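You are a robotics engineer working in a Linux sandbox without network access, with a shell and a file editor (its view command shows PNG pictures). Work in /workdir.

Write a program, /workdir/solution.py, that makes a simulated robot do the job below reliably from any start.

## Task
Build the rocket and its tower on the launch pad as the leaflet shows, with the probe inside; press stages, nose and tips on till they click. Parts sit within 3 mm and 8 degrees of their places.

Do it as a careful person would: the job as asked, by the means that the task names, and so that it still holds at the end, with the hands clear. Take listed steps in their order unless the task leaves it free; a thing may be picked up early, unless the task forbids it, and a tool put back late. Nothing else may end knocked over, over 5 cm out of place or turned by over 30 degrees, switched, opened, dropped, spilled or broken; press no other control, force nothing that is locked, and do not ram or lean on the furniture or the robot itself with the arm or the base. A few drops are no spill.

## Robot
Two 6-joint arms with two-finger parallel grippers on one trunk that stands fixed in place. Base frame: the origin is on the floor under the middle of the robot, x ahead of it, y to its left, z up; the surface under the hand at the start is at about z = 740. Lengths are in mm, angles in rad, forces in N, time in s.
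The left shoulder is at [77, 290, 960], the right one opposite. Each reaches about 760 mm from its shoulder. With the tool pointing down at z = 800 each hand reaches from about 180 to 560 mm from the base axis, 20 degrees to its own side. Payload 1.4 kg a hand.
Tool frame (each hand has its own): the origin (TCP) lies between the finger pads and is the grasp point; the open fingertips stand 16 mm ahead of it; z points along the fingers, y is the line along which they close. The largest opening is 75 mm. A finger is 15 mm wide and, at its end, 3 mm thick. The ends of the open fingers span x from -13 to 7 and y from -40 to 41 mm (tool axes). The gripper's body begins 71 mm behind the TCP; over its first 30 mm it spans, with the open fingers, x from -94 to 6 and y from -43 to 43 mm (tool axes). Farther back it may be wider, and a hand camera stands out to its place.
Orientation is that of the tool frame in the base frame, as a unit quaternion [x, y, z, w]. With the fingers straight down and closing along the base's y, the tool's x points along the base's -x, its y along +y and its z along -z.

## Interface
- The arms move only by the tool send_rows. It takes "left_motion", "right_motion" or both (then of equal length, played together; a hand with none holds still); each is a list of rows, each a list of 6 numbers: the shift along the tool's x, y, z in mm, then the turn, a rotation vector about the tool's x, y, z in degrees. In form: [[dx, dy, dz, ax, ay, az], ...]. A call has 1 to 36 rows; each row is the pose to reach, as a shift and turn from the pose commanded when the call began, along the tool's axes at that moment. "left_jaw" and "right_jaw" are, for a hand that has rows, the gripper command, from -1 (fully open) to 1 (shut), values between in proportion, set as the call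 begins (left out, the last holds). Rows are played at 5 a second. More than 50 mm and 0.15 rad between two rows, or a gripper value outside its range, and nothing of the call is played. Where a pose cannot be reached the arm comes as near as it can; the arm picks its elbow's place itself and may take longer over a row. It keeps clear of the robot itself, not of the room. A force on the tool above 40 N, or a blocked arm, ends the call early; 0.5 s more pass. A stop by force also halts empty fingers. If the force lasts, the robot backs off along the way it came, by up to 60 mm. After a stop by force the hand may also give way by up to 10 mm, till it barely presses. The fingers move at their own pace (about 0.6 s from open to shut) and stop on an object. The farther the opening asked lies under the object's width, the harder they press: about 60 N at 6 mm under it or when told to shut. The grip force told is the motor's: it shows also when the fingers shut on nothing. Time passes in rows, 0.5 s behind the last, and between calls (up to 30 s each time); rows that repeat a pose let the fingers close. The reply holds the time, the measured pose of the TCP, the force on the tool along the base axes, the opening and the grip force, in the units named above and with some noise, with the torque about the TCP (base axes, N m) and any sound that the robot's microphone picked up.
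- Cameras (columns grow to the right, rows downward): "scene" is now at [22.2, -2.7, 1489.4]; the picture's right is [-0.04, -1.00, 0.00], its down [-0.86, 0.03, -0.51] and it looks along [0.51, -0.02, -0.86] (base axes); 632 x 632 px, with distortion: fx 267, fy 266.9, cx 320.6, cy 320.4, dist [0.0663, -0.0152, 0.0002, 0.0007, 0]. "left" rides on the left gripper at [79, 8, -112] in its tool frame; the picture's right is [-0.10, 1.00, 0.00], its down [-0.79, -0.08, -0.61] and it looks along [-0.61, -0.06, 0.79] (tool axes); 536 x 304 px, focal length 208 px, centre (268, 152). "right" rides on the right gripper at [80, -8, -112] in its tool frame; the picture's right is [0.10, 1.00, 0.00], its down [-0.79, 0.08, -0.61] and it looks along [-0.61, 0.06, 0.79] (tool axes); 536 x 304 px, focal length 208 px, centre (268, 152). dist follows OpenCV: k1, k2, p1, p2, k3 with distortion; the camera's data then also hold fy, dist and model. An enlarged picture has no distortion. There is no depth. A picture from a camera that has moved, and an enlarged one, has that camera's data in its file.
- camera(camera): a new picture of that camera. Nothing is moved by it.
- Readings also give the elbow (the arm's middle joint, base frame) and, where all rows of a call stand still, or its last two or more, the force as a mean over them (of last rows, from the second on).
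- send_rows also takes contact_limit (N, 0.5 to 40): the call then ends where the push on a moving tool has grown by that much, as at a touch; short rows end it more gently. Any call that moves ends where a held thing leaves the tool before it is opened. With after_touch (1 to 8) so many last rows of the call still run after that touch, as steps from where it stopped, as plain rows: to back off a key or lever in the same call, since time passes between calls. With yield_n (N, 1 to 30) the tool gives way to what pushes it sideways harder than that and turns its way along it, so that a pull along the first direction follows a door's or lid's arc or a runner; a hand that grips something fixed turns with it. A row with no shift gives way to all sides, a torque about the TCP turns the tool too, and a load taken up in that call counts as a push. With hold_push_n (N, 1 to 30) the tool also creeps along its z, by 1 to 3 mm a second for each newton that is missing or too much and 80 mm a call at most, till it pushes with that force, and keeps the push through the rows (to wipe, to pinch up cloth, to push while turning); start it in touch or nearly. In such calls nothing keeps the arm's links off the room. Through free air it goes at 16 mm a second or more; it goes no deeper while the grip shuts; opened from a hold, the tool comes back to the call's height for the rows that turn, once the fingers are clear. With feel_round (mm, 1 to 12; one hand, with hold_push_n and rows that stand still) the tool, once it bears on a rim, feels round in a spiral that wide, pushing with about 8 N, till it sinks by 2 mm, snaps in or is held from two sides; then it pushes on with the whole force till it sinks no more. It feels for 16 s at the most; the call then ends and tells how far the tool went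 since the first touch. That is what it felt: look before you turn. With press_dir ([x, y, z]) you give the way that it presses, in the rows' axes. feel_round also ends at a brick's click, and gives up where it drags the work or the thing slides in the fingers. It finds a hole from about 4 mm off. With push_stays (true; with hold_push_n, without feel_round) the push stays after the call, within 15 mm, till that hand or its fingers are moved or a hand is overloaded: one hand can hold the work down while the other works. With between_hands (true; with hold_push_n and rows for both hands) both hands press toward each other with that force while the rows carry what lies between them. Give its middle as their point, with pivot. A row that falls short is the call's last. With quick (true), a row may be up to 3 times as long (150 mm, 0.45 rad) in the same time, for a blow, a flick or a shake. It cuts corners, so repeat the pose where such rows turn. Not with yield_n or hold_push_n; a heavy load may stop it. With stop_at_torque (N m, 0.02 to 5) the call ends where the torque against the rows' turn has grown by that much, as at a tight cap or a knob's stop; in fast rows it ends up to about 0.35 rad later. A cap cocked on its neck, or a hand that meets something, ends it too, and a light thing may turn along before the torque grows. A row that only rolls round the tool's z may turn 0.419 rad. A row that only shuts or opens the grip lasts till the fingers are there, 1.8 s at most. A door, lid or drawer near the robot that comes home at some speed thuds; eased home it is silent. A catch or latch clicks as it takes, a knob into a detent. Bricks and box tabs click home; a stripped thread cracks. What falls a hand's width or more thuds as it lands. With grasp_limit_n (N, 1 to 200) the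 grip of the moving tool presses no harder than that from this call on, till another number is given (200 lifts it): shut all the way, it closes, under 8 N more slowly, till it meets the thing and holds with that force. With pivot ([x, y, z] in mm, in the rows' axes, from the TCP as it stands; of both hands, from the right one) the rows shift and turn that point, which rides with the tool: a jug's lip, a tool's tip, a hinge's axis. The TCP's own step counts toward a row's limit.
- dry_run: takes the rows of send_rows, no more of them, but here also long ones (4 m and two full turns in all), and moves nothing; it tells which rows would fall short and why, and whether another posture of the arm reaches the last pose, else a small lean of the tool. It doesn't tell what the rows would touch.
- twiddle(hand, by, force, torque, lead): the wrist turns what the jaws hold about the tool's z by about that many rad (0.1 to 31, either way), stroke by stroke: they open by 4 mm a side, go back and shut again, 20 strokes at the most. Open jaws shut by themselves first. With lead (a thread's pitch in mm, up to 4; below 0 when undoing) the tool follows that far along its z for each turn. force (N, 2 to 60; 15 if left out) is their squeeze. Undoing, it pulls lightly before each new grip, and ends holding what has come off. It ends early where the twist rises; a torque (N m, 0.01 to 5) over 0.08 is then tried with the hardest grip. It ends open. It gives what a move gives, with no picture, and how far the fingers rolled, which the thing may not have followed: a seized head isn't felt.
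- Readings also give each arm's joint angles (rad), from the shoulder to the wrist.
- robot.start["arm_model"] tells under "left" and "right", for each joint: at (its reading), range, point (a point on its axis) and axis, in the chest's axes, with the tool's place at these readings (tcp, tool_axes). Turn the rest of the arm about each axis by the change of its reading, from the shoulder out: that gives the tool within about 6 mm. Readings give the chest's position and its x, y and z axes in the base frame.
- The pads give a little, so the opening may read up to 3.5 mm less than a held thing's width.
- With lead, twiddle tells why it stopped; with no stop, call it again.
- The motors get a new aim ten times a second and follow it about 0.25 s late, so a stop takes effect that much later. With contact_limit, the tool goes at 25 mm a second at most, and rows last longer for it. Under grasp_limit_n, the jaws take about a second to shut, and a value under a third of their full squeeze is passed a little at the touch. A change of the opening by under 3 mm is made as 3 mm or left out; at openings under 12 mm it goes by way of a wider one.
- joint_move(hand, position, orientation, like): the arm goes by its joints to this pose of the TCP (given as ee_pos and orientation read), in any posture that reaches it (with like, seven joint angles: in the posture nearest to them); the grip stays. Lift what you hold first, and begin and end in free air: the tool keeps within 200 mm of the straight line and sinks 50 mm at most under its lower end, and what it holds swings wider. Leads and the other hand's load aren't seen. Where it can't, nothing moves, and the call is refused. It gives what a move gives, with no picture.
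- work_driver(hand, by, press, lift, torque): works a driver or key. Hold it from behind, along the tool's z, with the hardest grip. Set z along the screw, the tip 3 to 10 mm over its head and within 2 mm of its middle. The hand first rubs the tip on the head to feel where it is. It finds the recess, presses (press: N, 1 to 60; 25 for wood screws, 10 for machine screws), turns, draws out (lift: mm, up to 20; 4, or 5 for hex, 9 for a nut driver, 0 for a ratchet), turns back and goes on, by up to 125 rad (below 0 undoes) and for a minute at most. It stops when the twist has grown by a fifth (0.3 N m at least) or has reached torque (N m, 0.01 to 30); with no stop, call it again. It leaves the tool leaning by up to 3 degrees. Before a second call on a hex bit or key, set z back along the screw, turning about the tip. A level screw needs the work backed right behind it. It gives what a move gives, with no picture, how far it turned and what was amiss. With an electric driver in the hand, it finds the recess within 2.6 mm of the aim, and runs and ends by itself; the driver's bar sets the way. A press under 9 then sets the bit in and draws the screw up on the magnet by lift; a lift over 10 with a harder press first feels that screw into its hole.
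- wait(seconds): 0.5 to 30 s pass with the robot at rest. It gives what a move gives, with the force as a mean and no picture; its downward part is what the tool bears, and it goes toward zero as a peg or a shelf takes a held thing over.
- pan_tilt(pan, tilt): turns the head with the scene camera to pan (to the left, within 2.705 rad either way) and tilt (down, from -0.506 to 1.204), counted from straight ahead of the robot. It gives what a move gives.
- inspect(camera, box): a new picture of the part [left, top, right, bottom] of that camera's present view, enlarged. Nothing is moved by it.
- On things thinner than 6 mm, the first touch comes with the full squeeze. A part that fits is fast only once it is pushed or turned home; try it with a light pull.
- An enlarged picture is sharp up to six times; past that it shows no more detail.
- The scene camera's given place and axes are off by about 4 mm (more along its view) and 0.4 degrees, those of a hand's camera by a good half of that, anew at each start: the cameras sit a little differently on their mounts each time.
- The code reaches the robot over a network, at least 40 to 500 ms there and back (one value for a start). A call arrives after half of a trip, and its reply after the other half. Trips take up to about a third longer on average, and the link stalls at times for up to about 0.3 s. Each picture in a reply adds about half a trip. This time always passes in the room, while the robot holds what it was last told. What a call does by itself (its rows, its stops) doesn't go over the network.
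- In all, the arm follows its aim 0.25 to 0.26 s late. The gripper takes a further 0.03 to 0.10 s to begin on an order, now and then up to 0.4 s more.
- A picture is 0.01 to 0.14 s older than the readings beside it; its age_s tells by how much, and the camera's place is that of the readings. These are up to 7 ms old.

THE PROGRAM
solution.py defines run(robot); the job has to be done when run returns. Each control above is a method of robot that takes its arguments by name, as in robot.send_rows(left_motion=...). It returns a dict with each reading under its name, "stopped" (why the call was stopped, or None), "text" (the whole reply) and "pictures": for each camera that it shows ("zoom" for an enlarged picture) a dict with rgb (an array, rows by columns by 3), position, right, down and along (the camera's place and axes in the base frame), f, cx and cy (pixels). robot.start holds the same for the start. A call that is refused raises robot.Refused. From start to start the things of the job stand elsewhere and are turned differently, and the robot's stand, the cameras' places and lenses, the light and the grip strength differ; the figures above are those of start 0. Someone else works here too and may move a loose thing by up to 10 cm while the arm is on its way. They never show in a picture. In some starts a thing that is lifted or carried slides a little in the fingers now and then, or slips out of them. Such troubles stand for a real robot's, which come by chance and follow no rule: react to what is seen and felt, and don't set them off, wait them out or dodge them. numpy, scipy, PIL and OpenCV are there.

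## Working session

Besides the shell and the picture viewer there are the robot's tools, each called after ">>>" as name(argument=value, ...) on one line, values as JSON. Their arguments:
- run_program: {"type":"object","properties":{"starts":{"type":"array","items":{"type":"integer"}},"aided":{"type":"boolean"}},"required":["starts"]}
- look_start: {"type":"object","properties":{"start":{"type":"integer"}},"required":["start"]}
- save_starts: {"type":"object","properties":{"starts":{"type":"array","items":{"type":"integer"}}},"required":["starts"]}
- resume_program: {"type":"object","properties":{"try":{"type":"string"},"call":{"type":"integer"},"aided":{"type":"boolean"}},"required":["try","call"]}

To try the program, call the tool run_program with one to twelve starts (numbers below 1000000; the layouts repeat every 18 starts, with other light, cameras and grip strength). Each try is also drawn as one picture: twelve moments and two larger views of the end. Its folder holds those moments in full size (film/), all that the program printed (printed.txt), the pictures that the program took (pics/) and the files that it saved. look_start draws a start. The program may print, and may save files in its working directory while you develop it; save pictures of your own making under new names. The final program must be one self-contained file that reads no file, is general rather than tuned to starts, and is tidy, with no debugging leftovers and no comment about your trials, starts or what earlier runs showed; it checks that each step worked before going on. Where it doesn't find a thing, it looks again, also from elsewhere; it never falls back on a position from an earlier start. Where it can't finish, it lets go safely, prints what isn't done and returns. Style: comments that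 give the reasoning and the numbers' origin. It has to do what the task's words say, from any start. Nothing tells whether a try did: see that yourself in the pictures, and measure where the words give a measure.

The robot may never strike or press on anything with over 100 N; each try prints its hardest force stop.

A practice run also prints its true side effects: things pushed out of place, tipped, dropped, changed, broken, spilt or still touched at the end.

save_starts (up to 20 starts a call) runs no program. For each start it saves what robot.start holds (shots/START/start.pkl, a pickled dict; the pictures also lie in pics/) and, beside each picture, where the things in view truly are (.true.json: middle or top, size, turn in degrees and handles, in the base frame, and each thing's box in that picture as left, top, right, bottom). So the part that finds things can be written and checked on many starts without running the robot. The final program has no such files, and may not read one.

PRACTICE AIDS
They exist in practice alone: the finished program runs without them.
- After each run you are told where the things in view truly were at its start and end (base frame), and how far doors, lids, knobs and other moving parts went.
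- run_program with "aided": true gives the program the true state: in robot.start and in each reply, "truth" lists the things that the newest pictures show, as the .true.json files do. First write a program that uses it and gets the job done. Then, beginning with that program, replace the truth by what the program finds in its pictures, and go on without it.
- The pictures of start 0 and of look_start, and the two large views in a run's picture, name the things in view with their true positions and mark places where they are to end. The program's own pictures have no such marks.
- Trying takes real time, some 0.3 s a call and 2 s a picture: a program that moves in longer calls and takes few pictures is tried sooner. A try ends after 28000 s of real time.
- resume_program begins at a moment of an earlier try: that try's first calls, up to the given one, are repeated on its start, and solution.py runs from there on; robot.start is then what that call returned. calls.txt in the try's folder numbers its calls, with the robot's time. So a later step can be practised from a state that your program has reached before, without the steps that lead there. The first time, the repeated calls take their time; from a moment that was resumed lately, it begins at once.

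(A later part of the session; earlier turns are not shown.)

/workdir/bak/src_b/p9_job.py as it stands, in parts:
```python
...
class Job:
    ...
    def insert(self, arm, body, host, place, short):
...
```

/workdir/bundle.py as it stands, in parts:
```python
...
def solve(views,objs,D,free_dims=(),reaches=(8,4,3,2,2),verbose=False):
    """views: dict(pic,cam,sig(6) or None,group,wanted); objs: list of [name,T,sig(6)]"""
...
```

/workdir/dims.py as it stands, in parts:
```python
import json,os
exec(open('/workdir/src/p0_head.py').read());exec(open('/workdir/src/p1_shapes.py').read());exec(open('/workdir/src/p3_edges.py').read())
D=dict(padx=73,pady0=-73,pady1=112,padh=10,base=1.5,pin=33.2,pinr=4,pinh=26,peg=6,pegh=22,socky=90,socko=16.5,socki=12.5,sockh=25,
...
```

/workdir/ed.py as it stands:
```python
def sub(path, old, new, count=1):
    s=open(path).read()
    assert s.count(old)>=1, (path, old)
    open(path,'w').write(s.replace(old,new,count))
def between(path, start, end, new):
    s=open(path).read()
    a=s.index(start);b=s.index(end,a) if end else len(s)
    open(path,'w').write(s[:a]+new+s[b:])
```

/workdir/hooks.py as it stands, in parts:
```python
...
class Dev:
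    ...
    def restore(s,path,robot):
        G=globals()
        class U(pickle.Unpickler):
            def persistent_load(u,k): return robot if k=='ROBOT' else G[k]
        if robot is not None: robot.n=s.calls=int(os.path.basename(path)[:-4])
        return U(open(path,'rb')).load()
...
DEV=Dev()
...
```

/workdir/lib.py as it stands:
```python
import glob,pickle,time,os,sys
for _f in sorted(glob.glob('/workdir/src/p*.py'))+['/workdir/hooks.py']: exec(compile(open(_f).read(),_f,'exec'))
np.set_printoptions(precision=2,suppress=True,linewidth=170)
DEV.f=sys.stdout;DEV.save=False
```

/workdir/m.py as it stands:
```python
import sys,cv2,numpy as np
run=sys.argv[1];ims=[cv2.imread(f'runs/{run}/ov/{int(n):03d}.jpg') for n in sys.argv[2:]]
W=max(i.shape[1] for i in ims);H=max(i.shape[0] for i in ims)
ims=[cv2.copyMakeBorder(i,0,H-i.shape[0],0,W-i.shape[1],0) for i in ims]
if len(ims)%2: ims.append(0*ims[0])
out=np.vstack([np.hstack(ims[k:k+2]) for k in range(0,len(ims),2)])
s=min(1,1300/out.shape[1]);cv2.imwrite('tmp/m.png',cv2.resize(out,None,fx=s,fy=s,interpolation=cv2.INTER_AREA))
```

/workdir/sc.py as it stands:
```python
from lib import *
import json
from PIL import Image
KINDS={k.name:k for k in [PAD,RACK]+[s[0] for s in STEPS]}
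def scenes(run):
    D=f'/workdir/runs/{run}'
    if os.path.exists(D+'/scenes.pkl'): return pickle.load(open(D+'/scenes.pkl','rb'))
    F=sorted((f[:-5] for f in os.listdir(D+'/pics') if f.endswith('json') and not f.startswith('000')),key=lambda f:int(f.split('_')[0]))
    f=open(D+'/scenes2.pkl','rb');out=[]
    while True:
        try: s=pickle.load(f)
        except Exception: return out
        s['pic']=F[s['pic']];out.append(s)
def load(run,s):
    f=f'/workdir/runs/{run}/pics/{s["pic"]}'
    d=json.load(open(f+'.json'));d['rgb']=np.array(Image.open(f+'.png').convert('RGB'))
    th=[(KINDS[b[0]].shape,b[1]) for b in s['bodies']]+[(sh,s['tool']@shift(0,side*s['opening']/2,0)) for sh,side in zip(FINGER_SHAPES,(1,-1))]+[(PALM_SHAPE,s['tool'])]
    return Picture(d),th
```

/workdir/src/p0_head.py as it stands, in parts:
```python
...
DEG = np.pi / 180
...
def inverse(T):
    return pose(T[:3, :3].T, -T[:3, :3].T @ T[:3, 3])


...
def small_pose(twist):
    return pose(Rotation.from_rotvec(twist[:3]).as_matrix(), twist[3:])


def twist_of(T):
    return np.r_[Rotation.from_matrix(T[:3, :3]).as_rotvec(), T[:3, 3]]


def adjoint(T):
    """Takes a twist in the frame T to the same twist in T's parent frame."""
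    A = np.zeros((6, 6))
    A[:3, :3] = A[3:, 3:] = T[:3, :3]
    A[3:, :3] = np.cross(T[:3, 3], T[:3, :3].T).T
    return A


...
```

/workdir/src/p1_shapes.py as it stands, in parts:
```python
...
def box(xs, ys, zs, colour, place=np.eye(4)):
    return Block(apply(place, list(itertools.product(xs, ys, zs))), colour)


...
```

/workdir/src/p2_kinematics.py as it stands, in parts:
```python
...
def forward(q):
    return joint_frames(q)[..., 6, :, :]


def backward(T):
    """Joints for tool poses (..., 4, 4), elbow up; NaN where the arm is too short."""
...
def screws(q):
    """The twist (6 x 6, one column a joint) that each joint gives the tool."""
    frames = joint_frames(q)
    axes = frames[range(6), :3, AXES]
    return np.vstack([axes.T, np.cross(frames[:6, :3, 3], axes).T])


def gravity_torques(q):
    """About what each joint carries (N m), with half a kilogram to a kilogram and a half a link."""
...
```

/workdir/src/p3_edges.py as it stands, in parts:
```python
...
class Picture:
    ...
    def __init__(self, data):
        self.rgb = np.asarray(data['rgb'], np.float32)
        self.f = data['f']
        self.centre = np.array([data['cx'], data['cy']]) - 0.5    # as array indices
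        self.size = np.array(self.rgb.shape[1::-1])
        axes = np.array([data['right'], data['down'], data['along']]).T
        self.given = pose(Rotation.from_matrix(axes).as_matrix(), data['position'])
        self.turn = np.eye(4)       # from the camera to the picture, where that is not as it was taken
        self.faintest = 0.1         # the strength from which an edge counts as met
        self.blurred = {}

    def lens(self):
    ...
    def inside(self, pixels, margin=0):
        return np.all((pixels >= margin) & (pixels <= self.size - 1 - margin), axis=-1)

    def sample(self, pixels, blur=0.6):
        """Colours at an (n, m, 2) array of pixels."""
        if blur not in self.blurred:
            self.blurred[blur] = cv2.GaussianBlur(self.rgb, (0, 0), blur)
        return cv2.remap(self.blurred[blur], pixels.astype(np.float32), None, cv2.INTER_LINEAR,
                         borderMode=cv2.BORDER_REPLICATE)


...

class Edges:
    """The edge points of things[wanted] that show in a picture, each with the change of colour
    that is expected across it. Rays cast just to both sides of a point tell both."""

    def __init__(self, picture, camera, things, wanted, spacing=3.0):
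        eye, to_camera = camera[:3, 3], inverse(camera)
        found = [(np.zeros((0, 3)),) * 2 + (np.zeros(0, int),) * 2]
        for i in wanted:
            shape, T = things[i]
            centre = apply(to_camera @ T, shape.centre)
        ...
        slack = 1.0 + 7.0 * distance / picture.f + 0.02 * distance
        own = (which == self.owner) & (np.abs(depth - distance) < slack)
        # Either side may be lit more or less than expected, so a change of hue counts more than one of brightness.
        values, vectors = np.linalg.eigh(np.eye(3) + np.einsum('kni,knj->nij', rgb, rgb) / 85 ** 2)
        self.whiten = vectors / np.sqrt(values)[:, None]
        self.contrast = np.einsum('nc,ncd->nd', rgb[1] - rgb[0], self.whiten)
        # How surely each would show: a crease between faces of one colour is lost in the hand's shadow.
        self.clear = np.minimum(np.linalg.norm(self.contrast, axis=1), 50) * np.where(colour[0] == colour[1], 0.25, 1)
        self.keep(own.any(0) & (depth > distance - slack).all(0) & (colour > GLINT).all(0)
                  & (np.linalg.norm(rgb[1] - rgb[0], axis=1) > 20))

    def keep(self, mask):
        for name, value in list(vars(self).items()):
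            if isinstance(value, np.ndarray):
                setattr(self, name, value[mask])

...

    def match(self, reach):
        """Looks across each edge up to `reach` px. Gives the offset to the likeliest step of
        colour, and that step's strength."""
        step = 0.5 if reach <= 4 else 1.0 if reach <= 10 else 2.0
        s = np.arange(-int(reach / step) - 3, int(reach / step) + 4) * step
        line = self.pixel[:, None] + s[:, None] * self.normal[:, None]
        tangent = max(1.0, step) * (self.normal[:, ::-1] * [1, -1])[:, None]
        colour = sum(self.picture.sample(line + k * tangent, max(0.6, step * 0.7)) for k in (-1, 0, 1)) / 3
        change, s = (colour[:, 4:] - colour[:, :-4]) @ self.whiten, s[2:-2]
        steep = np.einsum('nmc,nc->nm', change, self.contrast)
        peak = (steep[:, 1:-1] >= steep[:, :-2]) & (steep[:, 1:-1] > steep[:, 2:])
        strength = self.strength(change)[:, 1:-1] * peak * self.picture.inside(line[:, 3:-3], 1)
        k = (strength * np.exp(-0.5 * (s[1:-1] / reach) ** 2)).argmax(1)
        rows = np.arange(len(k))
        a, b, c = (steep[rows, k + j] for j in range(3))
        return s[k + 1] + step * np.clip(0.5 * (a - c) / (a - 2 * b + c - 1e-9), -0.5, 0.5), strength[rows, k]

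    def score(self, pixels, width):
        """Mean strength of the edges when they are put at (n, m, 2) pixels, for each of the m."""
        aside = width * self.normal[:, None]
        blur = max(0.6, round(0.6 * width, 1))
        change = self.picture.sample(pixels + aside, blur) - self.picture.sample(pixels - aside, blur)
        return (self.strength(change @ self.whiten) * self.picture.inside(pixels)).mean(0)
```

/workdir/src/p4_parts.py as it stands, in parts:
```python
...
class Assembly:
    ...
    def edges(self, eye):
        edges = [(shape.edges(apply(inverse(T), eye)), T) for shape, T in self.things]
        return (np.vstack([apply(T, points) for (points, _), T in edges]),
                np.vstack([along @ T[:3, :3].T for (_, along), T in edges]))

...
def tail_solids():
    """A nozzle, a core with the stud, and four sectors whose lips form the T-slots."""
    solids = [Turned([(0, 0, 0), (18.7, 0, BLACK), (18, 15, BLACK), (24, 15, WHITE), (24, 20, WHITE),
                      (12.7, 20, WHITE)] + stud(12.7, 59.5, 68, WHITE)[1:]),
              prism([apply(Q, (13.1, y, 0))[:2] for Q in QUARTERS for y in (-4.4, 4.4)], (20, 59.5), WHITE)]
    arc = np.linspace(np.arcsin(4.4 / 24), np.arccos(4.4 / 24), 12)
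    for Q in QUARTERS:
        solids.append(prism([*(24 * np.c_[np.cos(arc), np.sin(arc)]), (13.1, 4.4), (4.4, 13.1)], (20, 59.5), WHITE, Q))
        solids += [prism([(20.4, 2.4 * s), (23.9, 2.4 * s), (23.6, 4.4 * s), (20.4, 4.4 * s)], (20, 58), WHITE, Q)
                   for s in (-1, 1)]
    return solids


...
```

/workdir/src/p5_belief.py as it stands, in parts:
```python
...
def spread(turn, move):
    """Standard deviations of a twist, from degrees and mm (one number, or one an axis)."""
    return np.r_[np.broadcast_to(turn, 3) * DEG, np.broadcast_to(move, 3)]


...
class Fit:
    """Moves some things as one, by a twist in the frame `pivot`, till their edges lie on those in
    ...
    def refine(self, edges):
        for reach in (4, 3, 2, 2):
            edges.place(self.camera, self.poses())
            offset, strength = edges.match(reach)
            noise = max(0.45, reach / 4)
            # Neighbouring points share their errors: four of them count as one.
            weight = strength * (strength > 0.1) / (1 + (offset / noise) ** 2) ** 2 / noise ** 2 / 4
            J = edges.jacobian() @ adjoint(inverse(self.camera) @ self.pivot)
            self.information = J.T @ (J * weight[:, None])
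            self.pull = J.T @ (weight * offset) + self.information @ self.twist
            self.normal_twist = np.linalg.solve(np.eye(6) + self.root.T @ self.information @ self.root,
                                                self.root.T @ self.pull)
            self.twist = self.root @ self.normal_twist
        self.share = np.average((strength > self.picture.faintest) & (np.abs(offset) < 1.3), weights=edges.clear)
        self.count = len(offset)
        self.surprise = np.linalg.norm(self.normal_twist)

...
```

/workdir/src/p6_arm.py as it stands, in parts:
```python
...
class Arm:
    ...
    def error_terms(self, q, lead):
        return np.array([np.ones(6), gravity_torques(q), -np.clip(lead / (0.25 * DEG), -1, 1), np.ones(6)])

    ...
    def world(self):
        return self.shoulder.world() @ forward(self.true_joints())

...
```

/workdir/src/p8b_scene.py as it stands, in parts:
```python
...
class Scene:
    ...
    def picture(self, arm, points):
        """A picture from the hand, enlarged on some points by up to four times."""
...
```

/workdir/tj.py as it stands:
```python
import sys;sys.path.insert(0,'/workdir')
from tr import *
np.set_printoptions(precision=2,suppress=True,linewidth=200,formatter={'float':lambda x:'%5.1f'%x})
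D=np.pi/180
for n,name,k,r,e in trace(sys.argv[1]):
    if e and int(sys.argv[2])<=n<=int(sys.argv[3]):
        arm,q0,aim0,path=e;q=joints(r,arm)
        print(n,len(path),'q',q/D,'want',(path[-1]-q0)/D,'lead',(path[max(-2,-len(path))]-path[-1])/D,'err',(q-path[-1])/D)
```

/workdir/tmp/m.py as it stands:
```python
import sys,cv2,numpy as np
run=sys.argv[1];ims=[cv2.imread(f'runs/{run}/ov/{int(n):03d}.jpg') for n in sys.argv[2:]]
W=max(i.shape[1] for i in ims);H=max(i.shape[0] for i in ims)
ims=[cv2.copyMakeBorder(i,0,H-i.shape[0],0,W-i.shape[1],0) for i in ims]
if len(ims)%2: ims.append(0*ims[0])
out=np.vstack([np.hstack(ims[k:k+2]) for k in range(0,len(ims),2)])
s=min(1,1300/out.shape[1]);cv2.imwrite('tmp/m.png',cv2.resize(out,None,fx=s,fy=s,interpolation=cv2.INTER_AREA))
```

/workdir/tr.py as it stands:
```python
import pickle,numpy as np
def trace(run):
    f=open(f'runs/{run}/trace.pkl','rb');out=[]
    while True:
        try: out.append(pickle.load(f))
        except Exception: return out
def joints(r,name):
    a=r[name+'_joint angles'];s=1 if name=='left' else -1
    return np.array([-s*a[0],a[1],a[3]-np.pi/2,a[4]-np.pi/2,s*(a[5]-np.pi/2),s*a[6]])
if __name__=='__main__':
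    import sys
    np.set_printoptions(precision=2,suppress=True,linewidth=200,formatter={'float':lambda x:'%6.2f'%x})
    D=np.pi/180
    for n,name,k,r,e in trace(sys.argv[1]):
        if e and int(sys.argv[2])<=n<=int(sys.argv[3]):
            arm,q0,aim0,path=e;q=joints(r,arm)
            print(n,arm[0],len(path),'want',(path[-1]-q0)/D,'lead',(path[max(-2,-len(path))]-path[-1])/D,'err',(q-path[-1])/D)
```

View /workdir/tmp/m.png

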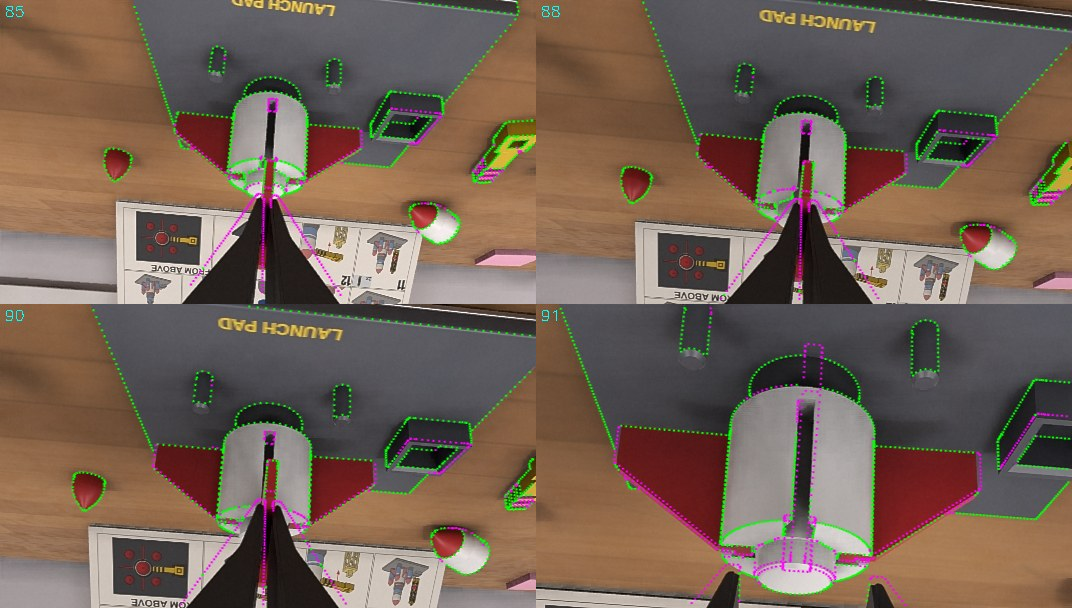

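```bash
cd /workdir && sed -n '1222,1305p' runs/026_start5/log.txt | grep -v "travel\|pic err" | cut -c1-210 | grep -v "^      pic [0-9]* [a-z]*:[0-9/.]*$" | head -48;  python3 m.py 026_start5 255 256 261 270; cat t39.py
```

```text
    landed [-0.97 -0.52 13.03] [-0.32  0.48 -0.27] F [0.0, 0.7, -0.2]
    slide 4 [-2.4  -1.89  1.78] [-0.62  1.06 -0.28] F [1.4, 1.2, 3.8]
    slide 4 [1.11 0.53 0.61] [-0.18  0.21 -0.27] F [4.2, 1.9, 5.1]
      pic orient 232 0.66 [-0.    0.01 -0.04  0.17  0.22 -0.38]
      pic 250 tipp:39/0.92/0.3 lowek:19/0.48/0.1 collr:21/0.76/0.1 tower:162/0.46/0.2 towem:318/0.71/0.3
    slid [ 2.03 -0.05  1.25] [-0.09  0.04 -0.48] F [1.6, 1.5, 3.1]
    slid tower arm 0.5 0.67 [-0.49  3.95 -0.3   0.47  0.26  1.6 ]
      pic 251 tower:91/0.40/0.8 towem:366/0.67/1.9
    left [0.31 0.19 1.98] [-0.5  3.9 -0.3] F [-4.4, -2.0, -1.0]
== step 19 pick tower arm left cost 4.81 lean 63 at [561. -32. 911.] seat short 0 t 1932 call 934
      pic orient 373 0.77 [ 0.06  0.16  0.16  1.27 -0.65  0.7 ]
      pic 252 collr:37/0.94/1.2 uppek:115/0.85/0.4 nosee:64/0.82/0.3 tower:62/0.93/0.4 towem:91/0.80/0.8
    slid tower arm 0.5 0.71 [ 1.11  1.12  0.21 -0.1  -0.07 -0.9 ]
      pic 253 tower:47/0.63/1.0 towem:116/0.71/0.8
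  gripped 20.9 after 5 [ 1.02 -0.53  0.92 -0.17 -1.5  -0.42]
  lifted True [-0.05  0.11 -0.12 -0.77  0.17 -0.26] 20.9
== step 19 deliver tower arm left cost 3.4 lean 67 at [568. -24. 908.] seat short 0 t 1953 call 947
      pic orient 326 0.04 [-0.    0.02  0.04  0.21  0.11 -0.14]
      pic 255 tipp:20/0.00/0.0 tipp:22/0.00/0.0 lowek:35/0.17/0.0 collr:13/0.08/0.0 uppek:61/0.02/0.0 nosee:44/0.00/0.0 tower:78/0.01/0.0 towem:122/0.57/0.7
      pic orient 623 0.1 [ 0.03  0.09  0.02  0.2   0.19 -0.82]
      pic 256 tipp:28/0.00/0.0 tipp:15/0.00/0.0 tipp:16/0.00/0.0 lowek:107/0.37/2.2 collr:54/0.34/1.6 uppek:146/0.14/0.3 nosee:86/0.32/0.5 tower:180/0.02/0.1 towem:224/0.84/0.8
!! SETBACK the tower is not as it was left
    ## 952 send_rows left hand out of reach, approached as far as the arm can: row 4 (row 4: the arm is stretched; short by 4.0 mm and 0.0 rad)
!! SETBACK the left arm was stopped on its way
      pic 257 lowek:34/0.07/0.1 collr:16/0.00/0.0 uppek:80/0.24/0.1 nosee:37/0.16/0.1 tower:101/0.06/0.2 towem:100/0.66/0.2
      pic orient 867 0.88 [-0.07 -0.07  0.09 -0.08  0.14  0.93]
      pic 258 padd:91/0.89/0.3 finn:38/0.84/0.3 finn:33/0.86/0.0 finn:13/1.00/0.2 taill:30/0.82/0.3 boosr:59/0.97/0.1 boosr:57/0.81/0.2 boosr:56/0.91/0.3 tipp:35/1.00/0.1 tipp:28/0.96/0.1 tipp:28/0.96/0.0 lowek
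      pic 259 padd:133/0.80/0.3 tower:156/0.90/0.6
== step 19 deliver tower arm left cost 3.63 lean 67 at [567. -25. 908.] seat short 0 t 1993 call 959
      pic orient 292 0.07 [-0.01 -0.02 -0.05 -0.29 -0.04  0.23]
      pic 260 tipp:15/0.00/0.0 lowek:29/0.13/0.1 collr:13/0.15/0.1 uppek:75/0.00/0.0 nosee:26/0.00/0.0 tower:106/0.19/0.8 towem:124/0.35/0.1
      pic orient 476 0.03 [ 0.01  0.02  0.01  0.07  0.02 -0.13]
      pic 261 tipp:29/0.00/0.0 tipp:19/0.21/0.2 tipp:23/0.00/0.0 lowek:33/0.01/0.2 uppek:97/0.02/0.1 nosee:38/0.00/0.0 tower:203/0.17/1.9 towem:218/0.31/0.2
!! SETBACK the tower arm does not show in the hand
      pic 262 lowek:29/0.67/0.3 collr:15/0.53/0.2 uppek:77/0.03/0.1 nosee:28/0.00/0.0 tower:95/0.08/0.1 towem:121/0.54/0.2
      pic orient 875 0.91 [-0.04 -0.03  0.06  0.05 -0.08  0.59]
      pic 263 padd:98/0.91/0.2 finn:39/0.77/0.3 finn:33/0.90/0.1 finn:13/1.00/0.2 taill:30/0.79/0.2 boosr:59/0.93/0.1 boosr:64/0.84/0.1 boosr:58/0.98/0.3 tipp:35/1.00/0.2 tipp:28/0.96/0.1 tipp:27/0.96/0.1 lowek
      pic 264 padd:148/0.78/0.2 tower:157/0.91/0.6
!! SETBACK the tower arm has been laid down unseen
      pic 265 
  found tower arm [344.03 482.96 740.  ] 1.0 was -
== step 19 pick tower arm left cost 16.71 lean 45 at [339. 480. 760.] seat short 0 t 2086 call 986
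      pic orient 208 0.63 [-0.03  0.07  0.08  0.62  0.29  0.27]
  gripped 21.2 after 1 [ 0.02 -0.19  0.31  0.83 -0.1   0.64]
  lifted True [-0.16  1.31 -0.53  0.3  -0.07  0.4 ] 21.2
== step 19 deliver tower arm left cost 14.23 lean 46 at [560. -32. 912.] seat short 0 t 2099 call 994
 102  65  26]
      pic orient 444 0.93 [-0.26 -0.04 -0.23 -1.26  0.49  0.6 ]
"""Plays Job.choose on the saved layouts without a robot."""
from lib import *
def make(i,jitter=0):
    F,C,spots=pickle.load(open(f'tiles/found{i}.pkl','rb'));st=pickle.load(open(f'shots/{i}/start.pkl','rb'))
    job=Job(type('R',(),dict(start=st)));job.clutter,job.spots=C,spots;rng=np.random.default_rng(jitter)
    for n,T in F:
        b=next(b for b in job.stock if b.lost and b.kind.name==n)
        b.T=on_table(*T[:2,3],yaw_of(T)) if n=='tower arm' else T;b.lost=False
    if jitter:
        for a in job.arms: a.errors[0]=rng.normal(size=6)*np.array([1,1,1,2,2,2])*DEG
    return job
def lean(tool): return round(np.degrees(np.arctan2(-tool[2,0],-tool[2,2])))
def play(job,verbose=False):
    out=[];n=0
    while (steps:=job.open_steps()) and n<40:
        step=steps[0];r=job.choose(step);n+=1
        if r is None or np.isinf(r.cost): out.append('STUCK '+STEPS[step][0].name);break
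        b=r.body;t0=b.world()@r.grip;T=r.target.T@r.turn;t1=T@r.grip
        txt='%d:%s %.0f%s%d>%d%s'%(step,b.kind.name[:4]+b.kind.name[-1],r.cost,r.arm.name[0].upper(),lean(t0),lean(t1),'' if r.target.seat else '@%d,%d'%tuple(T[:2,3]))+(' s%d'%r.short if r.short>12 else '')+('' if r.sound else '*')
        if r.target.seat:
            b.put(job.host(step),inverse(job.host(step).world())@r.target.T,np.zeros(6)+1e-3);b.clicked=True
            if not job.accept(step): txt+='(wrong)'
        else: b.put(None,T,np.zeros(6)+1e-3)
        if verbose or r.cost>7 or not r.target.seat or r.short>12 or (b.kind.clicks and lean(t1)>46): out.append(txt)
    return out
if __name__=='__main__':
    for a in sys.argv[1:]:
        i,_,j=a.partition('.');t=time.time();out=play(make(int(i),int(j or 0)));print(a,'%.0fs'%(time.time()-t),'; '.join(out),flush=True)
```

View /workdir/tmp/m.png

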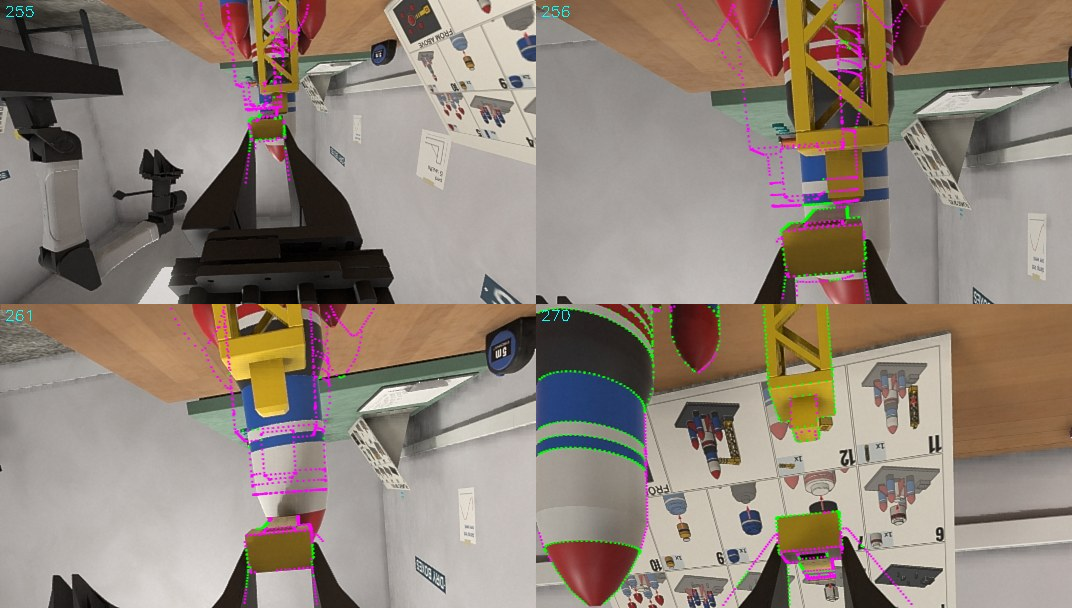

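```bash
cd /workdir && python3 tj.py 026_start5 934 964; cat > tmp/a.py <<'E'
import sys;sys.path.insert(0,'/workdir')
from sc import *
S={s['n']:s for s in scenes('026_start5')}
rng=np.random.default_rng(0)
for n in(252,255,256,260,261,262):
    s=S[n];p,th=load('026_start5',s)
    idx=[i for i,b in enumerate(s['bodies']) if b[2]]
    f=Fit(p,s['cam'],th,idx,s['cam'],np.diag(spread(2.5,6)**2),rng)
    print(n,f.count,f.share,f.twist/spread(1,1),'given-vs-cam',twist_of(inverse(s['cam'])@p.given)/spread(1,1))
E
python3 tmp/a.py
```

```text
935 36 q [-68.8  -8.8   8.2 -14.3   0.2  -0.0] want [-100.5 -59.3  54.0  23.1  17.6  29.0] lead [  0.0  -1.2   0.6  -1.2   0.6   1.0] err [  0.2  -0.2  -0.4   0.0   0.2  -0.0]
936 35 q [-40.9  42.7 -16.7 -79.7  36.3  20.9] want [-109.9  51.9 -24.3 -64.2  36.9  19.8] lead [ -0.7   0.9   0.6  -1.9   1.2   1.3] err [  0.1  -0.3  -0.9  -0.3   0.2   0.5]
938 6 q [-40.1  44.8 -14.1 -84.0  36.1  20.2] want [  0.5   2.0   3.5  -3.9  -0.2  -0.4] lead [ -0.0   1.0   0.9  -1.8  -0.8  -0.7] err [  0.3   0.1  -0.9  -0.4  -0.0  -0.2]
940 4 q [-40.4  44.9 -14.2 -82.3  35.5  20.3] want [ -0.8   0.0   0.0   2.2  -0.8   0.1] lead [ -0.6   0.0   0.0   0.7  -0.8   1.1] err [  0.5   0.0  -0.1  -0.5   0.2  -0.1]
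941 4 q [-40.1  44.9 -14.2 -81.4  34.2  20.6] want [ -0.2   0.0   0.0   0.8  -1.3   0.1] lead [  0.2   0.0   0.0   0.9  -0.8   1.1] err [  0.5   0.0   0.0   0.1   0.0   0.2]
942 3 q [-40.5  44.9 -14.2 -81.4  34.9  20.4] want [ -0.8   0.0   0.0   0.0   0.6  -0.1] lead [ -0.8   0.0   0.0   0.0   1.1  -0.6] err [  0.4   0.0   0.0   0.0   0.1  -0.1]
943 3 q [-40.3  44.9 -14.3 -81.4  34.4  20.6] want [ -0.2   0.0   0.0   0.0  -0.5   0.1] lead [  0.2   0.0   0.0   0.0  -0.9   1.1] err [  0.5   0.0  -0.1   0.0  -0.1   0.0]
944 3 q [-40.4  44.9 -14.3 -81.4  34.5  20.5] want [ -0.6   0.0   0.0   0.0   0.4   0.0] lead [ -0.8   0.0   0.0   0.0   1.0   0.0] err [  0.5  -0.0  -0.0  -0.0  -0.3  -0.1]
945 1 q [-40.4  44.9 -14.3 -81.4  34.5  20.5] want [ -0.5   0.0   0.0   0.0   0.3   0.1] lead [  0.0   0.0   0.0   0.0   0.0   0.0] err [  0.5  -0.0  -0.0  -0.0  -0.3  -0.1]
946 5 q [-39.8  43.9 -18.5 -76.8  34.4  20.5] want [  0.4  -1.6  -3.0   4.6  -0.1  -0.0] lead [ -0.0  -1.9  -1.4   0.9  -0.8   0.0] err [  0.2   0.6  -1.2  -0.0  -0.0   0.1]
948 36 q [-20.5  71.2 -68.6 -36.2 -58.1 -48.3] want [ 18.5  22.6 -41.0  36.3 -92.4 -67.9] lead [  0.0   0.0   0.0   0.0   0.0   0.0] err [  0.8   4.7  -9.1   4.3  -0.1  -0.8]
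949 1 q [-20.2  69.0 -65.1 -37.4 -58.4 -48.3] want [  0.2  -5.7   8.0  -2.8  -1.2  -0.2] lead [  0.0   0.0   0.0   0.0   0.0   0.0] err [  0.2   3.5  -4.5   1.6   0.9   0.2]
952 4 q [-19.7  71.2 -71.6 -33.8 -58.4 -47.9] want [  0.3   2.0  -5.7   3.7   0.0   0.1] lead [ -0.0   0.9  -1.2   0.8   0.0   0.0] err [  0.2   0.0  -0.9  -0.1  -0.0   0.1]
955 36 q [ 42.8  17.4 -61.4  -4.5 -19.2 -18.3] want [ 62.9 -54.8  11.8  29.7  40.1  30.4] lead [ -2.1   0.4   0.2   0.0  -1.5  -1.5] err [ -0.3   1.2  -0.5  -0.2  -0.9  -0.9]
956 25 q [ 69.0  -8.9   9.0 -14.2   0.0   0.8] want [ 26.3 -26.0  70.0  -9.8  19.1  18.3] lead [ -0.0  -1.2   1.3  -1.4   1.0   1.0] err [ -0.0  -0.3   0.4   0.1   0.0   0.8]
957 36 q [ 37.7  50.6 -36.2 -37.4 -32.0 -53.5] want [106.1  59.5 -44.3 -22.9 -32.7 -54.2] lead [  0.0  -2.1   0.7  -1.4   0.5   1.0] err [  0.4  -0.1  -0.2  -0.2   0.5   0.8]
960 36 q [-68.9  -8.8   8.5 -14.8   0.3   0.3] want [-106.6 -60.3  45.6  21.8  32.4  54.3] lead [  0.0   0.0   0.0   0.0   0.0   0.0] err [  0.1   0.9  -0.9   0.7  -0.1  -0.5]
961 1 q [-68.9  -8.7   8.5 -14.8   0.3   0.2] want [ -0.1   0.2   0.0   0.5  -0.3  -0.3] lead [  0.0   0.0   0.0   0.0   0.0   0.0] err [  0.1  -0.1  -0.1  -0.5   0.3   0.2]
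962 36 q [  8.3  23.3 -54.8  -3.8 -44.6 -43.4] want [-61.0  33.7 -64.7   9.9 -46.1 -45.4] lead [  2.1  -0.4  -0.1   0.0   1.6   1.6] err [  0.3  -1.5   0.9   0.5   1.5   1.2]
963 28 q [-20.7  69.5 -68.9 -33.7 -59.3 -49.5] want [-28.7  44.4 -10.1 -31.9 -15.2  -6.5] lead [ -0.9   0.9   1.2  -1.7   1.0   0.8] err [ -0.3   1.8  -3.9   2.0   0.5   0.4]
252 280 0.8438101047288183 [ 0.1  -0.68 -0.06  1.59 -0.16  1.72] given-vs-cam [ 2.74 -0.06  4.36 10.02 -4.    1.35]
255 329 0.7649189182518158 [-0.7   1.13  0.3  11.62  1.58  1.88] given-vs-cam [ 2.05  0.52 -2.52  0.76 -2.07 -2.39]
256 677 0.8584394650931758 [0.4  1.32 0.39 8.77 0.69 1.39] given-vs-cam [ 2.09  0.48 -2.66  1.23 -2.09 -2.27]
260 262 0.8512971654022036 [  1.8    1.07  -2.83  -1.86 -13.66  -3.02] given-vs-cam [ 1.96  0.77 -2.44  1.24 -1.95 -4.64]
261 424 0.8601375453682154 [  1.86   1.56  -3.63  -3.41 -14.8   -3.84] given-vs-cam [ 1.97  0.68 -2.46  1.15 -1.87 -4.79]
262 269 0.8833505147388805 [ 0.95  0.57  0.39 10.02  3.27  3.79] given-vs-cam [ 1.2   0.58 -2.27  2.51 -4.   -4.47]
```

```bash
cd /workdir && cat > tmp/a.py <<'E'
import sys;sys.path.insert(0,'/workdir')
from sc import *
from tr import trace,joints
S={s['n']:s for s in scenes('026_start5')}
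T={t[0]:t for t in trace('026_start5')}
job=DEV.restore('runs/026_start5/ck/947.pkl',None);arm=job.arms[0]
print(arm.errors/DEG,np.sqrt(np.diag(job.belief.P)[arm.slot]).reshape(4,6)/DEG)
rng=np.random.default_rng(0)
for n in(252,253,255,256,257,258,260,261,262,269,270):
    s=S[n];p,th=load('026_start5',s)
    idx=[i for i,b in enumerate(s['bodies']) if b[2]]
    f=Fit(p,s['cam'],th,idx,s['cam'],np.diag(spread(2.5,6)**2),rng)
    q=backward(inverse(arm.base)@p.given@inverse(arm.mount))
    J=adjoint(inverse(s['cam'])@arm.base)@screws(q)/spread(.2,1)[:,None]
    x=np.linalg.solve(J.T@J+np.eye(6)/(3*DEG)**2,J.T@(-f.twist/spread(.2,1)))
    print(n,s['pic'],'%.2f'%f.share,'q',q/DEG,'tau',gravity_torques(q),'\n      extra joint err',x/DEG,'rest',-f.twist/spread(.2,1)-J@x)
for n in range(946,966): print(n,T[n][1],T[n][3].get('left_contact_force'),T[n][3].get('left_moment'),T[n][3].get('clock'),end=' | ')
E
python3 tmp/a.py
```

```text
[[ 0.09  0.64 -0.02 -4.92 -2.03  1.41]
 [ 0.    0.03  0.03  0.16  0.57  0.  ]
 [ 0.12  0.04  0.01  0.02  0.04  0.07]
 [-0.01 -0.01 -0.   -0.   -0.01  0.02]] [[0.22 0.37 0.24 0.19 0.13 0.25]
 [0.   0.01 0.02 0.12 0.28 0.  ]
 [0.03 0.01 0.   0.01 0.03 0.03]
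 [0.1  0.06 0.06 0.12 0.1  0.1 ]]
252 996_left 0.84 q [-40.92  42.73 -16.64 -79.73  36.33  20.81] tau [ 0.   12.3   6.32  1.12 -0.17  0.  ] 
      extra joint err [-0.25 -0.15  0.26  0.12  0.74  0.65] rest [-0.01  0.02  0.   -0.    0.   -0.02]
253 998_zoom 0.93 q [-40.12  44.93 -14.08 -84.05  36.15  20.2 ] tau [ 0.   12.42  6.2   1.12 -0.17  0.  ] 
      extra joint err [-0.23 -0.55  1.19 -0.86  0.17 -0.1 ] rest [-0.08 -0.   -0.03  0.06 -0.02 -0.07]
255 1009_left 0.80 q [-20.2   70.79 -68.72 -35.02 -58.44 -48.39] tau [ 0.   14.21  5.9   0.69  0.34 -0.  ] 
      extra joint err [-0.37 -3.96  7.84 -0.9   0.21 -2.46] rest [-1.21  0.68  2.62 -3.79 -0.6  -0.71]
256 1010_zoom 0.87 q [-20.21  73.86 -74.7  -31.86 -58.44 -48.4 ] tau [ 0.   14.29  5.83  0.68  0.34 -0.  ] 
      extra joint err [-0.05 -1.45  2.67  1.21 -1.   -2.4 ] rest [-1.6   0.86  3.39 -4.99 -0.8  -0.97]
257 1013_left 0.79 q [-19.76    nan    nan    nan -58.38 -47.89] tau [nan nan nan nan nan nan] 
      extra joint err [nan nan nan nan nan nan] rest [nan nan nan nan nan nan]
258 1018_right 0.92 q [-35.11  41.99 -18.86 -60.85   9.23  20.62] tau [ 0.   12.04  6.14  0.9  -0.05 -0.  ] 
      extra joint err [-0.02 -0.24  0.31 -0.05  0.04  0.09] rest [-0.01  0.   -0.01  0.01 -0.01 -0.02]
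260 1024_left 0.85 q [-20.71  73.11 -75.91 -30.01 -59.28 -49.6 ] tau [ 0.   14.2   5.78  0.68  0.34 -0.  ] 
      extra joint err [ 0.4  -1.39 -0.3  -0.27 -1.42 -1.07] rest [-1.39  0.91  3.05 -4.37 -0.78 -0.7 ]
261 1025_zoom 0.76 q [-20.66  72.86 -74.81 -30.2  -59.32 -49.76] tau [ 0.   14.2   5.79  0.67  0.35 -0.  ] 
      extra joint err [ 0.45 -2.08  1.06 -1.37 -1.66 -1.53] rest [-1.73  1.16  3.81 -5.42 -1.   -0.85]
262 1026_left 0.92 q [-20.46  70.98 -72.03 -33.71 -60.49 -49.82] tau [ 0.   14.18  5.86  0.71  0.34 -0.  ] 
      extra joint err [ 0.38 -3.14  6.99 -1.78 -1.63 -1.66] rest [-2.02  1.45  4.41 -6.31 -0.99 -0.89]
269 1057_left 0.94 q [-38.23  56.64 -57.28 -35.84  26.03  25.09] tau [ 0.   13.35  6.    0.85 -0.16  0.  ] 
      extra joint err [ 0.05 -0.35  0.66 -0.37 -0.16 -0.03] rest [-0.08 -0.01 -0.05  0.08 -0.08 -0.1 ]
270 1058_zoom 0.88 q [-38.22  56.6  -57.17 -35.9   26.03  25.09] tau [ 0.   13.35  6.    0.85 -0.16  0.  ] 
      extra joint err [ 0.01 -0.75  1.52 -0.97 -0.06  0.05] rest [-0.2  -0.01 -0.11  0.18 -0.19 -0.24]
946 send_rows [1.7, -2.1, 1.8] [-0.02, 0.02, 0.02] 1521.1 | 947 inspect None None None | 948 send_rows [4.1, -1.2, 1.5] [0.05, -0.04, 0.02] 1529.5 | 949 send_rows [-4.2, 0.5, -1.5] [0.0, -0.06, 0.07] 1530.5 | 950 camera None None None | 951 inspect None None None | 952 send_rows [-2.5, 1.0, 0.5] [0.02, -0.03, 0.02] 1533.3 | 953 joint_move [-3.4, 1.6, 0.3] [0.01, -0.04, -0.01] 1534.2 | 954 camera None None None | 955 send_rows [1.7, 2.4, 4.3] [-0.03, -0.05, -0.06] 1542.5 | 956 send_rows [-0.7, -0.1, -1.5] [-0.01, -0.05, 0.03] 1548.1 | 957 send_rows [-0.5, -0.8, -0.5] [-0.04, 0.0, 0.02] 1556.1 | 958 camera None None None | 959 inspect None None None | 960 send_rows [-0.3, -1.0, -0.6] [-0.03, -0.03, 0.02] 1564.8 | 961 send_rows [-0.5, -0.6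, -0.8] [-0.01, 0.02, 0.02] 1565.6 | 962 send_rows [0.5, 0.1, 1.6] [0.03, 0.08, 0.01] 1573.5 | 963 send_rows [-4.4, 1.0, 0.1] [0.08, -0.06, 0.04] 1579.7 | 964 camera None None None | 965 inspect None None None | 
```

```bash
cd /workdir && cat > tmp/a.py <<'E'
import sys;sys.path.insert(0,'/workdir')
from sc import *
from tr import trace,joints
S={s['n']:s for s in scenes('026_start5')}
T={t[0]:t for t in trace('026_start5')}
job=DEV.restore('runs/026_start5/ck/947.pkl',None);arm=job.arms[0]
rng=np.random.default_rng(0)
def model(q): return arm.shoulder.world()@forward(q+(arm.errors*arm.error_terms(q,0*q))[:2].sum(0))@arm.camera.T
for n,call in((255,949),(256,949),(257,953),(260,963),(261,963),(262,966),(270,None)):
    s=S[n];p,th=load('026_start5',s)
    idx=[i for i,b in enumerate(s['bodies']) if b[2]]
    f=Fit(p,s['cam'],th,idx,s['cam'],np.diag(spread(2.5,6)**2),rng)
    true=s['cam']@inverse(small_pose(f.twist))
    def d(A,B): return np.r_[Rotation.from_matrix(A[:3,:3]@B[:3,:3].T).as_rotvec()/DEG,(A-B)[:3,3]]
    print(n,'given',p.given[:3,3],'est-given',d(s['cam'],p.given),'true-given',d(true,p.given))
    if call:
        q=joints(T[call][3],'left');print('     q',q/DEG,'read cam - given',d(arm.base@forward(q)@arm.mount,p.given),'model-given',d(model(q),p.given))
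E
python3 tmp/a.py
```

```text
255 given [580.6 112.9 901.1] est-given [-2.15 -2.49 -0.04 -0.99 -1.8   2.53] true-given [ -1.46  -2.38  -1.07 -12.58   0.63  -0.44]
     q [-20.23  68.98 -65.08 -37.4  -58.37 -48.3 ] read cam - given [-0.13 -0.45  0.05  0.24 -0.33  0.22] model-given [-2.22 -2.84 -0.24 -0.54 -3.16  3.37]
256 given [581.1 112.6 900. ] est-given [-2.19 -2.62  0.03 -1.45 -1.66  2.48] true-given [ -2.63  -2.6   -1.2  -10.44  -0.41   0.53]
     q [-20.23  68.98 -65.08 -37.4  -58.37 -48.3 ] read cam - given [-0.21 -0.66  0.06 -0.26 -0.03  1.32] model-given [-2.31 -3.05 -0.23 -1.04 -2.86  4.47]
257 given [586.4 115.  917.8] est-given [-2.15 -2.54 -0.29 -1.   -3.1   3.94] true-given [ 0.9  -0.2  -1.7  -4.94 -1.5  -2.36]
     q [-19.82  70.82 -72.81 -34.08 -58.37 -47.78] read cam - given [-0.21 -0.51 -0.01  0.23 -0.78  2.81] model-given [-2.27 -2.92 -0.38 -0.57 -3.7   6.48]
260 given [578.7 107.4 911.6] est-given [-2.11 -2.42 -0.3  -1.74 -3.91  2.92] true-given [-4.06 -5.33 -0.8  -1.67 -2.72 17.13]
     q [-20.68  69.5  -68.92 -33.68 -59.29 -49.5 ] read cam - given [-0.1  -0.17  0.07 -0.62  0.45  1.5 ] model-given [-2.19 -2.54 -0.23 -1.37 -2.59  4.72]
261 given [577.7 108.3 908.6] est-given [-2.13 -2.41 -0.2  -1.62 -4.09  2.89] true-given [-7.56 -5.56 -0.57 -0.46 -0.07  6.01]
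     q [-20.68  69.5  -68.92 -33.68 -59.29 -49.5 ] read cam - given [-0.3  -0.66  0.11  0.38 -0.45  4.5 ] model-given [-2.39 -3.03 -0.18 -0.37 -3.49  7.72]
262 given [584.6 105.4 914.9] est-given [-1.36 -2.25 -0.11 -3.25 -3.06  4.73] true-given [ -2.39  -2.    -0.87 -12.5    0.87  -0.99]Traceback (most recent call last):
  File "/workdir/tmp/a.py", line 17, in <module>
    q=joints(T[call][3],'left');print('     q',q/DEG,'read cam - given',d(arm.base@forward(q)@arm.mount,p.given),'model-given',d(model(q),p.given))
  File "/workdir/tr.py", line 8, in joints
    a=r[name+'_joint angles'];s=1 if name=='left' else -1
      ~^^^^^^^^^^^^^^^^^^^^^^
KeyError: 'left_joint angles'
```

```bash
cd /workdir && mkdir -p bak/src_f && cp src/* bak/src_f/ && grep -n "faintest" src/*.py && cat > tmp/e.py <<'E'
import sys;sys.path.insert(0,'/workdir')
from ed import *
# colour-free edges
sub('src/p3_edges.py',"""        self.faintest = 0.1         # the strength from which an edge counts as met
""","""        self.faintest = 0.1         # the strength from which an edge counts as met
        self.any_colour = True      # may a step of other colours than the expected ones stand in for it?
""")
sub('src/p3_edges.py',"""        self.keep(own.any(0) &""","""        self.outward = own[0] * 1.0 - own[1]
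        self.keep(own.any(0) &""")
between('src/p3_edges.py','    def match(self, reach):','    def score(','''    def changes(self, reach):
        """Offsets across each edge to `reach` px and a step more, and the changes of colour (n, m, 3) there."""
        step = 0.5 if reach <= 4 else 1.0 if reach <= 10 else 2.0
        s = np.arange(-int(reach / step) - 3, int(reach / step) + 4) * step
        line = self.pixel[:, None] + s[:, None] * self.normal[:, None]
        tangent = max(1.0, step) * (self.normal[:, ::-1] * [1, -1])[:, None]
        colour = sum(self.picture.sample(line + k * tangent, max(0.6, step * 0.7)) for k in (-1, 0, 1)) / 3
        return s[2:-2], (colour[:, 4:] - colour[:, :-4]) @ self.whiten * self.picture.inside(line[:, 2:-2], 1)[..., None]

    def match(self, reach):
        """Gives the offset to the likeliest step of colour across each edge, and that step's strength."""
        s, change = self.changes(reach)
        steep = np.einsum('nmc,nc->nm', change, self.contrast)
        peak = (steep[:, 1:-1] >= steep[:, :-2]) & (steep[:, 1:-1] > steep[:, 2:])
        strength = self.strength(change)[:, 1:-1] * peak
        k = (strength * np.exp(-0.5 * (s[1:-1] / reach) ** 2)).argmax(1)
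        offset, strength = summit(s, steep, k + 1), strength[np.arange(len(k)), k]
        if not self.picture.any_colour:
            return offset, strength
        # Gloss, or the leaflet or the floor behind a part, give other colours: there the steepest step counts a little.
        s, change = self.changes(4)
        steep = np.linalg.norm(change, axis=2)
        other = summit(s, steep, steep[:, 1:-1].argmax(1) + 1)
        use = (strength < 0.2) & (steep.max(1) > 5) & (np.abs(other) < min(reach, 3))
        return np.where(use, other, offset), np.where(use, 0.2, strength)

''')
sub('src/p3_edges.py','''class Edges:
''','''def summit(s, values, k):
    """For each row of values over s: where the parabola through those round the k-th has its top."""
    a, b, c = (values[np.arange(len(k)), k + j] for j in (-1, 0, 1))
    return s[k] + (s[1] - s[0]) * np.clip(0.5 * (a - c) / (a - 2 * b + c - 1e-9), -0.5, 0.5)


class Edges:
''')
sub('src/p5_belief.py',"""            self.information = J.T @ (J * weight[:, None])
            self.pull = J.T @ (weight * offset) + self.information @ self.twist
""","""            # Blur lets a whole outline swell or shrink by half a pixel: a thin part's width tells nothing of its distance.
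            swell = weight * edges.outward
            weighted = J.T * weight - np.outer(J.T @ swell, swell) / (swell @ edges.outward + 1 / 0.5 ** 2)
            self.information = weighted @ J
            self.pull = weighted @ offset + self.information @ self.twist
""")
sub('src/p4_parts.py',"""                   for s in (-1, 1)]
    return solids""","""                   for s in (-1, 1)]
        solids.append(box((23.5, 23.8), (-2.4, 2.4), (20, 58), GREY, Q))    # the dark inside, as it shows between the lips
    return solids""")
E
python3 tmp/e.py; sed -n 1,75p src/p8_find.py
```

```text
src/p3_edges.py:17:        self.faintest = 0.1         # the strength from which an edge counts as met
src/p5_belief.py:166:        self.share = np.average((strength > self.picture.faintest) & (np.abs(offset) < 1.3), weights=edges.clear)
src/p8_find.py:17:    plan.turn, plan.faintest = inverse(camera) @ plan.given, 0.2
# ---------------------------------------------------------------------------
# Finding things: enlarged pictures from the head are joined into one plan of the table
# ---------------------------------------------------------------------------

# All that the arms can reach (mm), and behind it what stands up from there; a pixel is 1 mm.
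PLAN_X, PLAN_Y = (160, 870), (-700, 700)
ON_TABLE = spread((0.02, 0.02, 4), (3, 3, 0.1))


def table_plan(tiles, camera):
    """From pictures taken at the pose `camera`, the one that it would take if it looked straight down."""
    eye = camera[:3, 3]
    size = int(np.ptp(PLAN_Y)), int(np.ptp(PLAN_X))
    plan = Picture(dict(rgb=np.zeros((size[1], size[0], 3)), f=eye[2] - TABLE_Z, position=eye,
                        cx=PLAN_Y[1] - eye[1], cy=PLAN_X[1] - eye[0],
                        right=(0, -1, 0), down=(-1, 0, 0), along=(0, 0, -1)))
    plan.turn, plan.faintest = inverse(camera) @ plan.given, 0.2
    total = 1e-6
    for tile in tiles:
        H = plan.lens() @ plan.turn[:3, :3].T @ np.linalg.inv(tile.lens())
        inset = np.minimum.outer(*(np.minimum(np.arange(n), np.arange(n)[::-1]) for n in tile.size[::-1]))
        weight = cv2.warpPerspective(inset.astype(np.float32) ** 2, H, size)[..., None]
        plan.rgb += weight * cv2.warpPerspective(cv2.GaussianBlur(tile.rgb, (0, 0), 0.6), H, size)
        total += weight
    plan.rgb /= total
    # The table's wood fills most of the plan, and so tells the colour of the light.
    warm = plan.rgb[..., 0] > 1.3 * plan.rgb[..., 2] + 20
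    if warm.sum() < 2000:
        raise Setback('the table does not show')
    plan.rgb *= TOPS[WOOD] / np.median(plan.rgb[warm], axis=0)
    return plan


def likeness(rgb, colour):
    """How well each pixel passes for a colour in some light, from 0 to 1."""
    dark = 0.7 * WALLS[colour]
    span = 1.25 * TOPS[colour] - dark
    expected = dark + np.clip((rgb - dark) @ span / (span @ span), 0, 1)[..., None] * span
    off = np.linalg.norm(rgb - expected, axis=-1) / (0.1 * np.linalg.norm(expected, axis=-1) + 8)
    return 1 / (1 + off ** 4)


def liking(T):
    """From above, a lying cone can look like a standing one; most parts stand."""
    return 1.0 if T[2, 2] > 0.99 else 0.75


class Survey:
    """A plan in which things are sought by their colours, proved by their edges, and struck out."""

    def __init__(self, plan, rng, pad=None):
        self.plan, self.camera, self.rng, self.pad = plan, plan.given, rng, pad
        self.eye = self.camera[:3, 3]
        rgb = cv2.GaussianBlur(plan.rgb, (0, 0), 0.8)
        # Of the parts, only the yellow lattice of the tower has no one colour.
        self.like = np.array([likeness(rgb, colour or YELLOW) for colour in range(len(TOPS))])
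        self.unexplained = np.ones(rgb.shape[:2], np.float32)
        self.things = []
        self.notes = []  # dev
        wood = cv2.morphologyEx((self.like[WOOD] > 0.5).astype(np.uint8), cv2.MORPH_OPEN, np.ones((9, 9)))
        if not wood.any():
            raise Setback('the table does not show')
        outline = max(cv2.findContours(wood, cv2.RETR_EXTERNAL, cv2.CHAIN_APPROX_SIMPLE)[0], key=cv2.contourArea)
        self.table = cv2.fillConvexPoly(np.zeros_like(wood), cv2.convexHull(outline), 1)
        # Where parts may stand: among the wood, with the notches closed that they make in its outline.
        # The far half keeps its wide notches: the leaflet stands there, with pictures of parts on it.
        wood = cv2.morphologyEx(cv2.fillPoly(np.zeros_like(wood), [outline], 1), cv2.MORPH_CLOSE, np.ones((75, 75)))
        wood[len(wood) // 2:] = self.table[len(wood) // 2:]
        self.ground = cv2.erode(wood, np.ones((9, 9)))

    def pixels(self, points):
        return self.plan.pixels(apply(inverse(self.camera), points))

    def points(self, pixels, z=TABLE_Z):
        rays = self.plan.rays(np.reshape(pixels, (-1, 2))) @ self.camera[:3, :3].T
```

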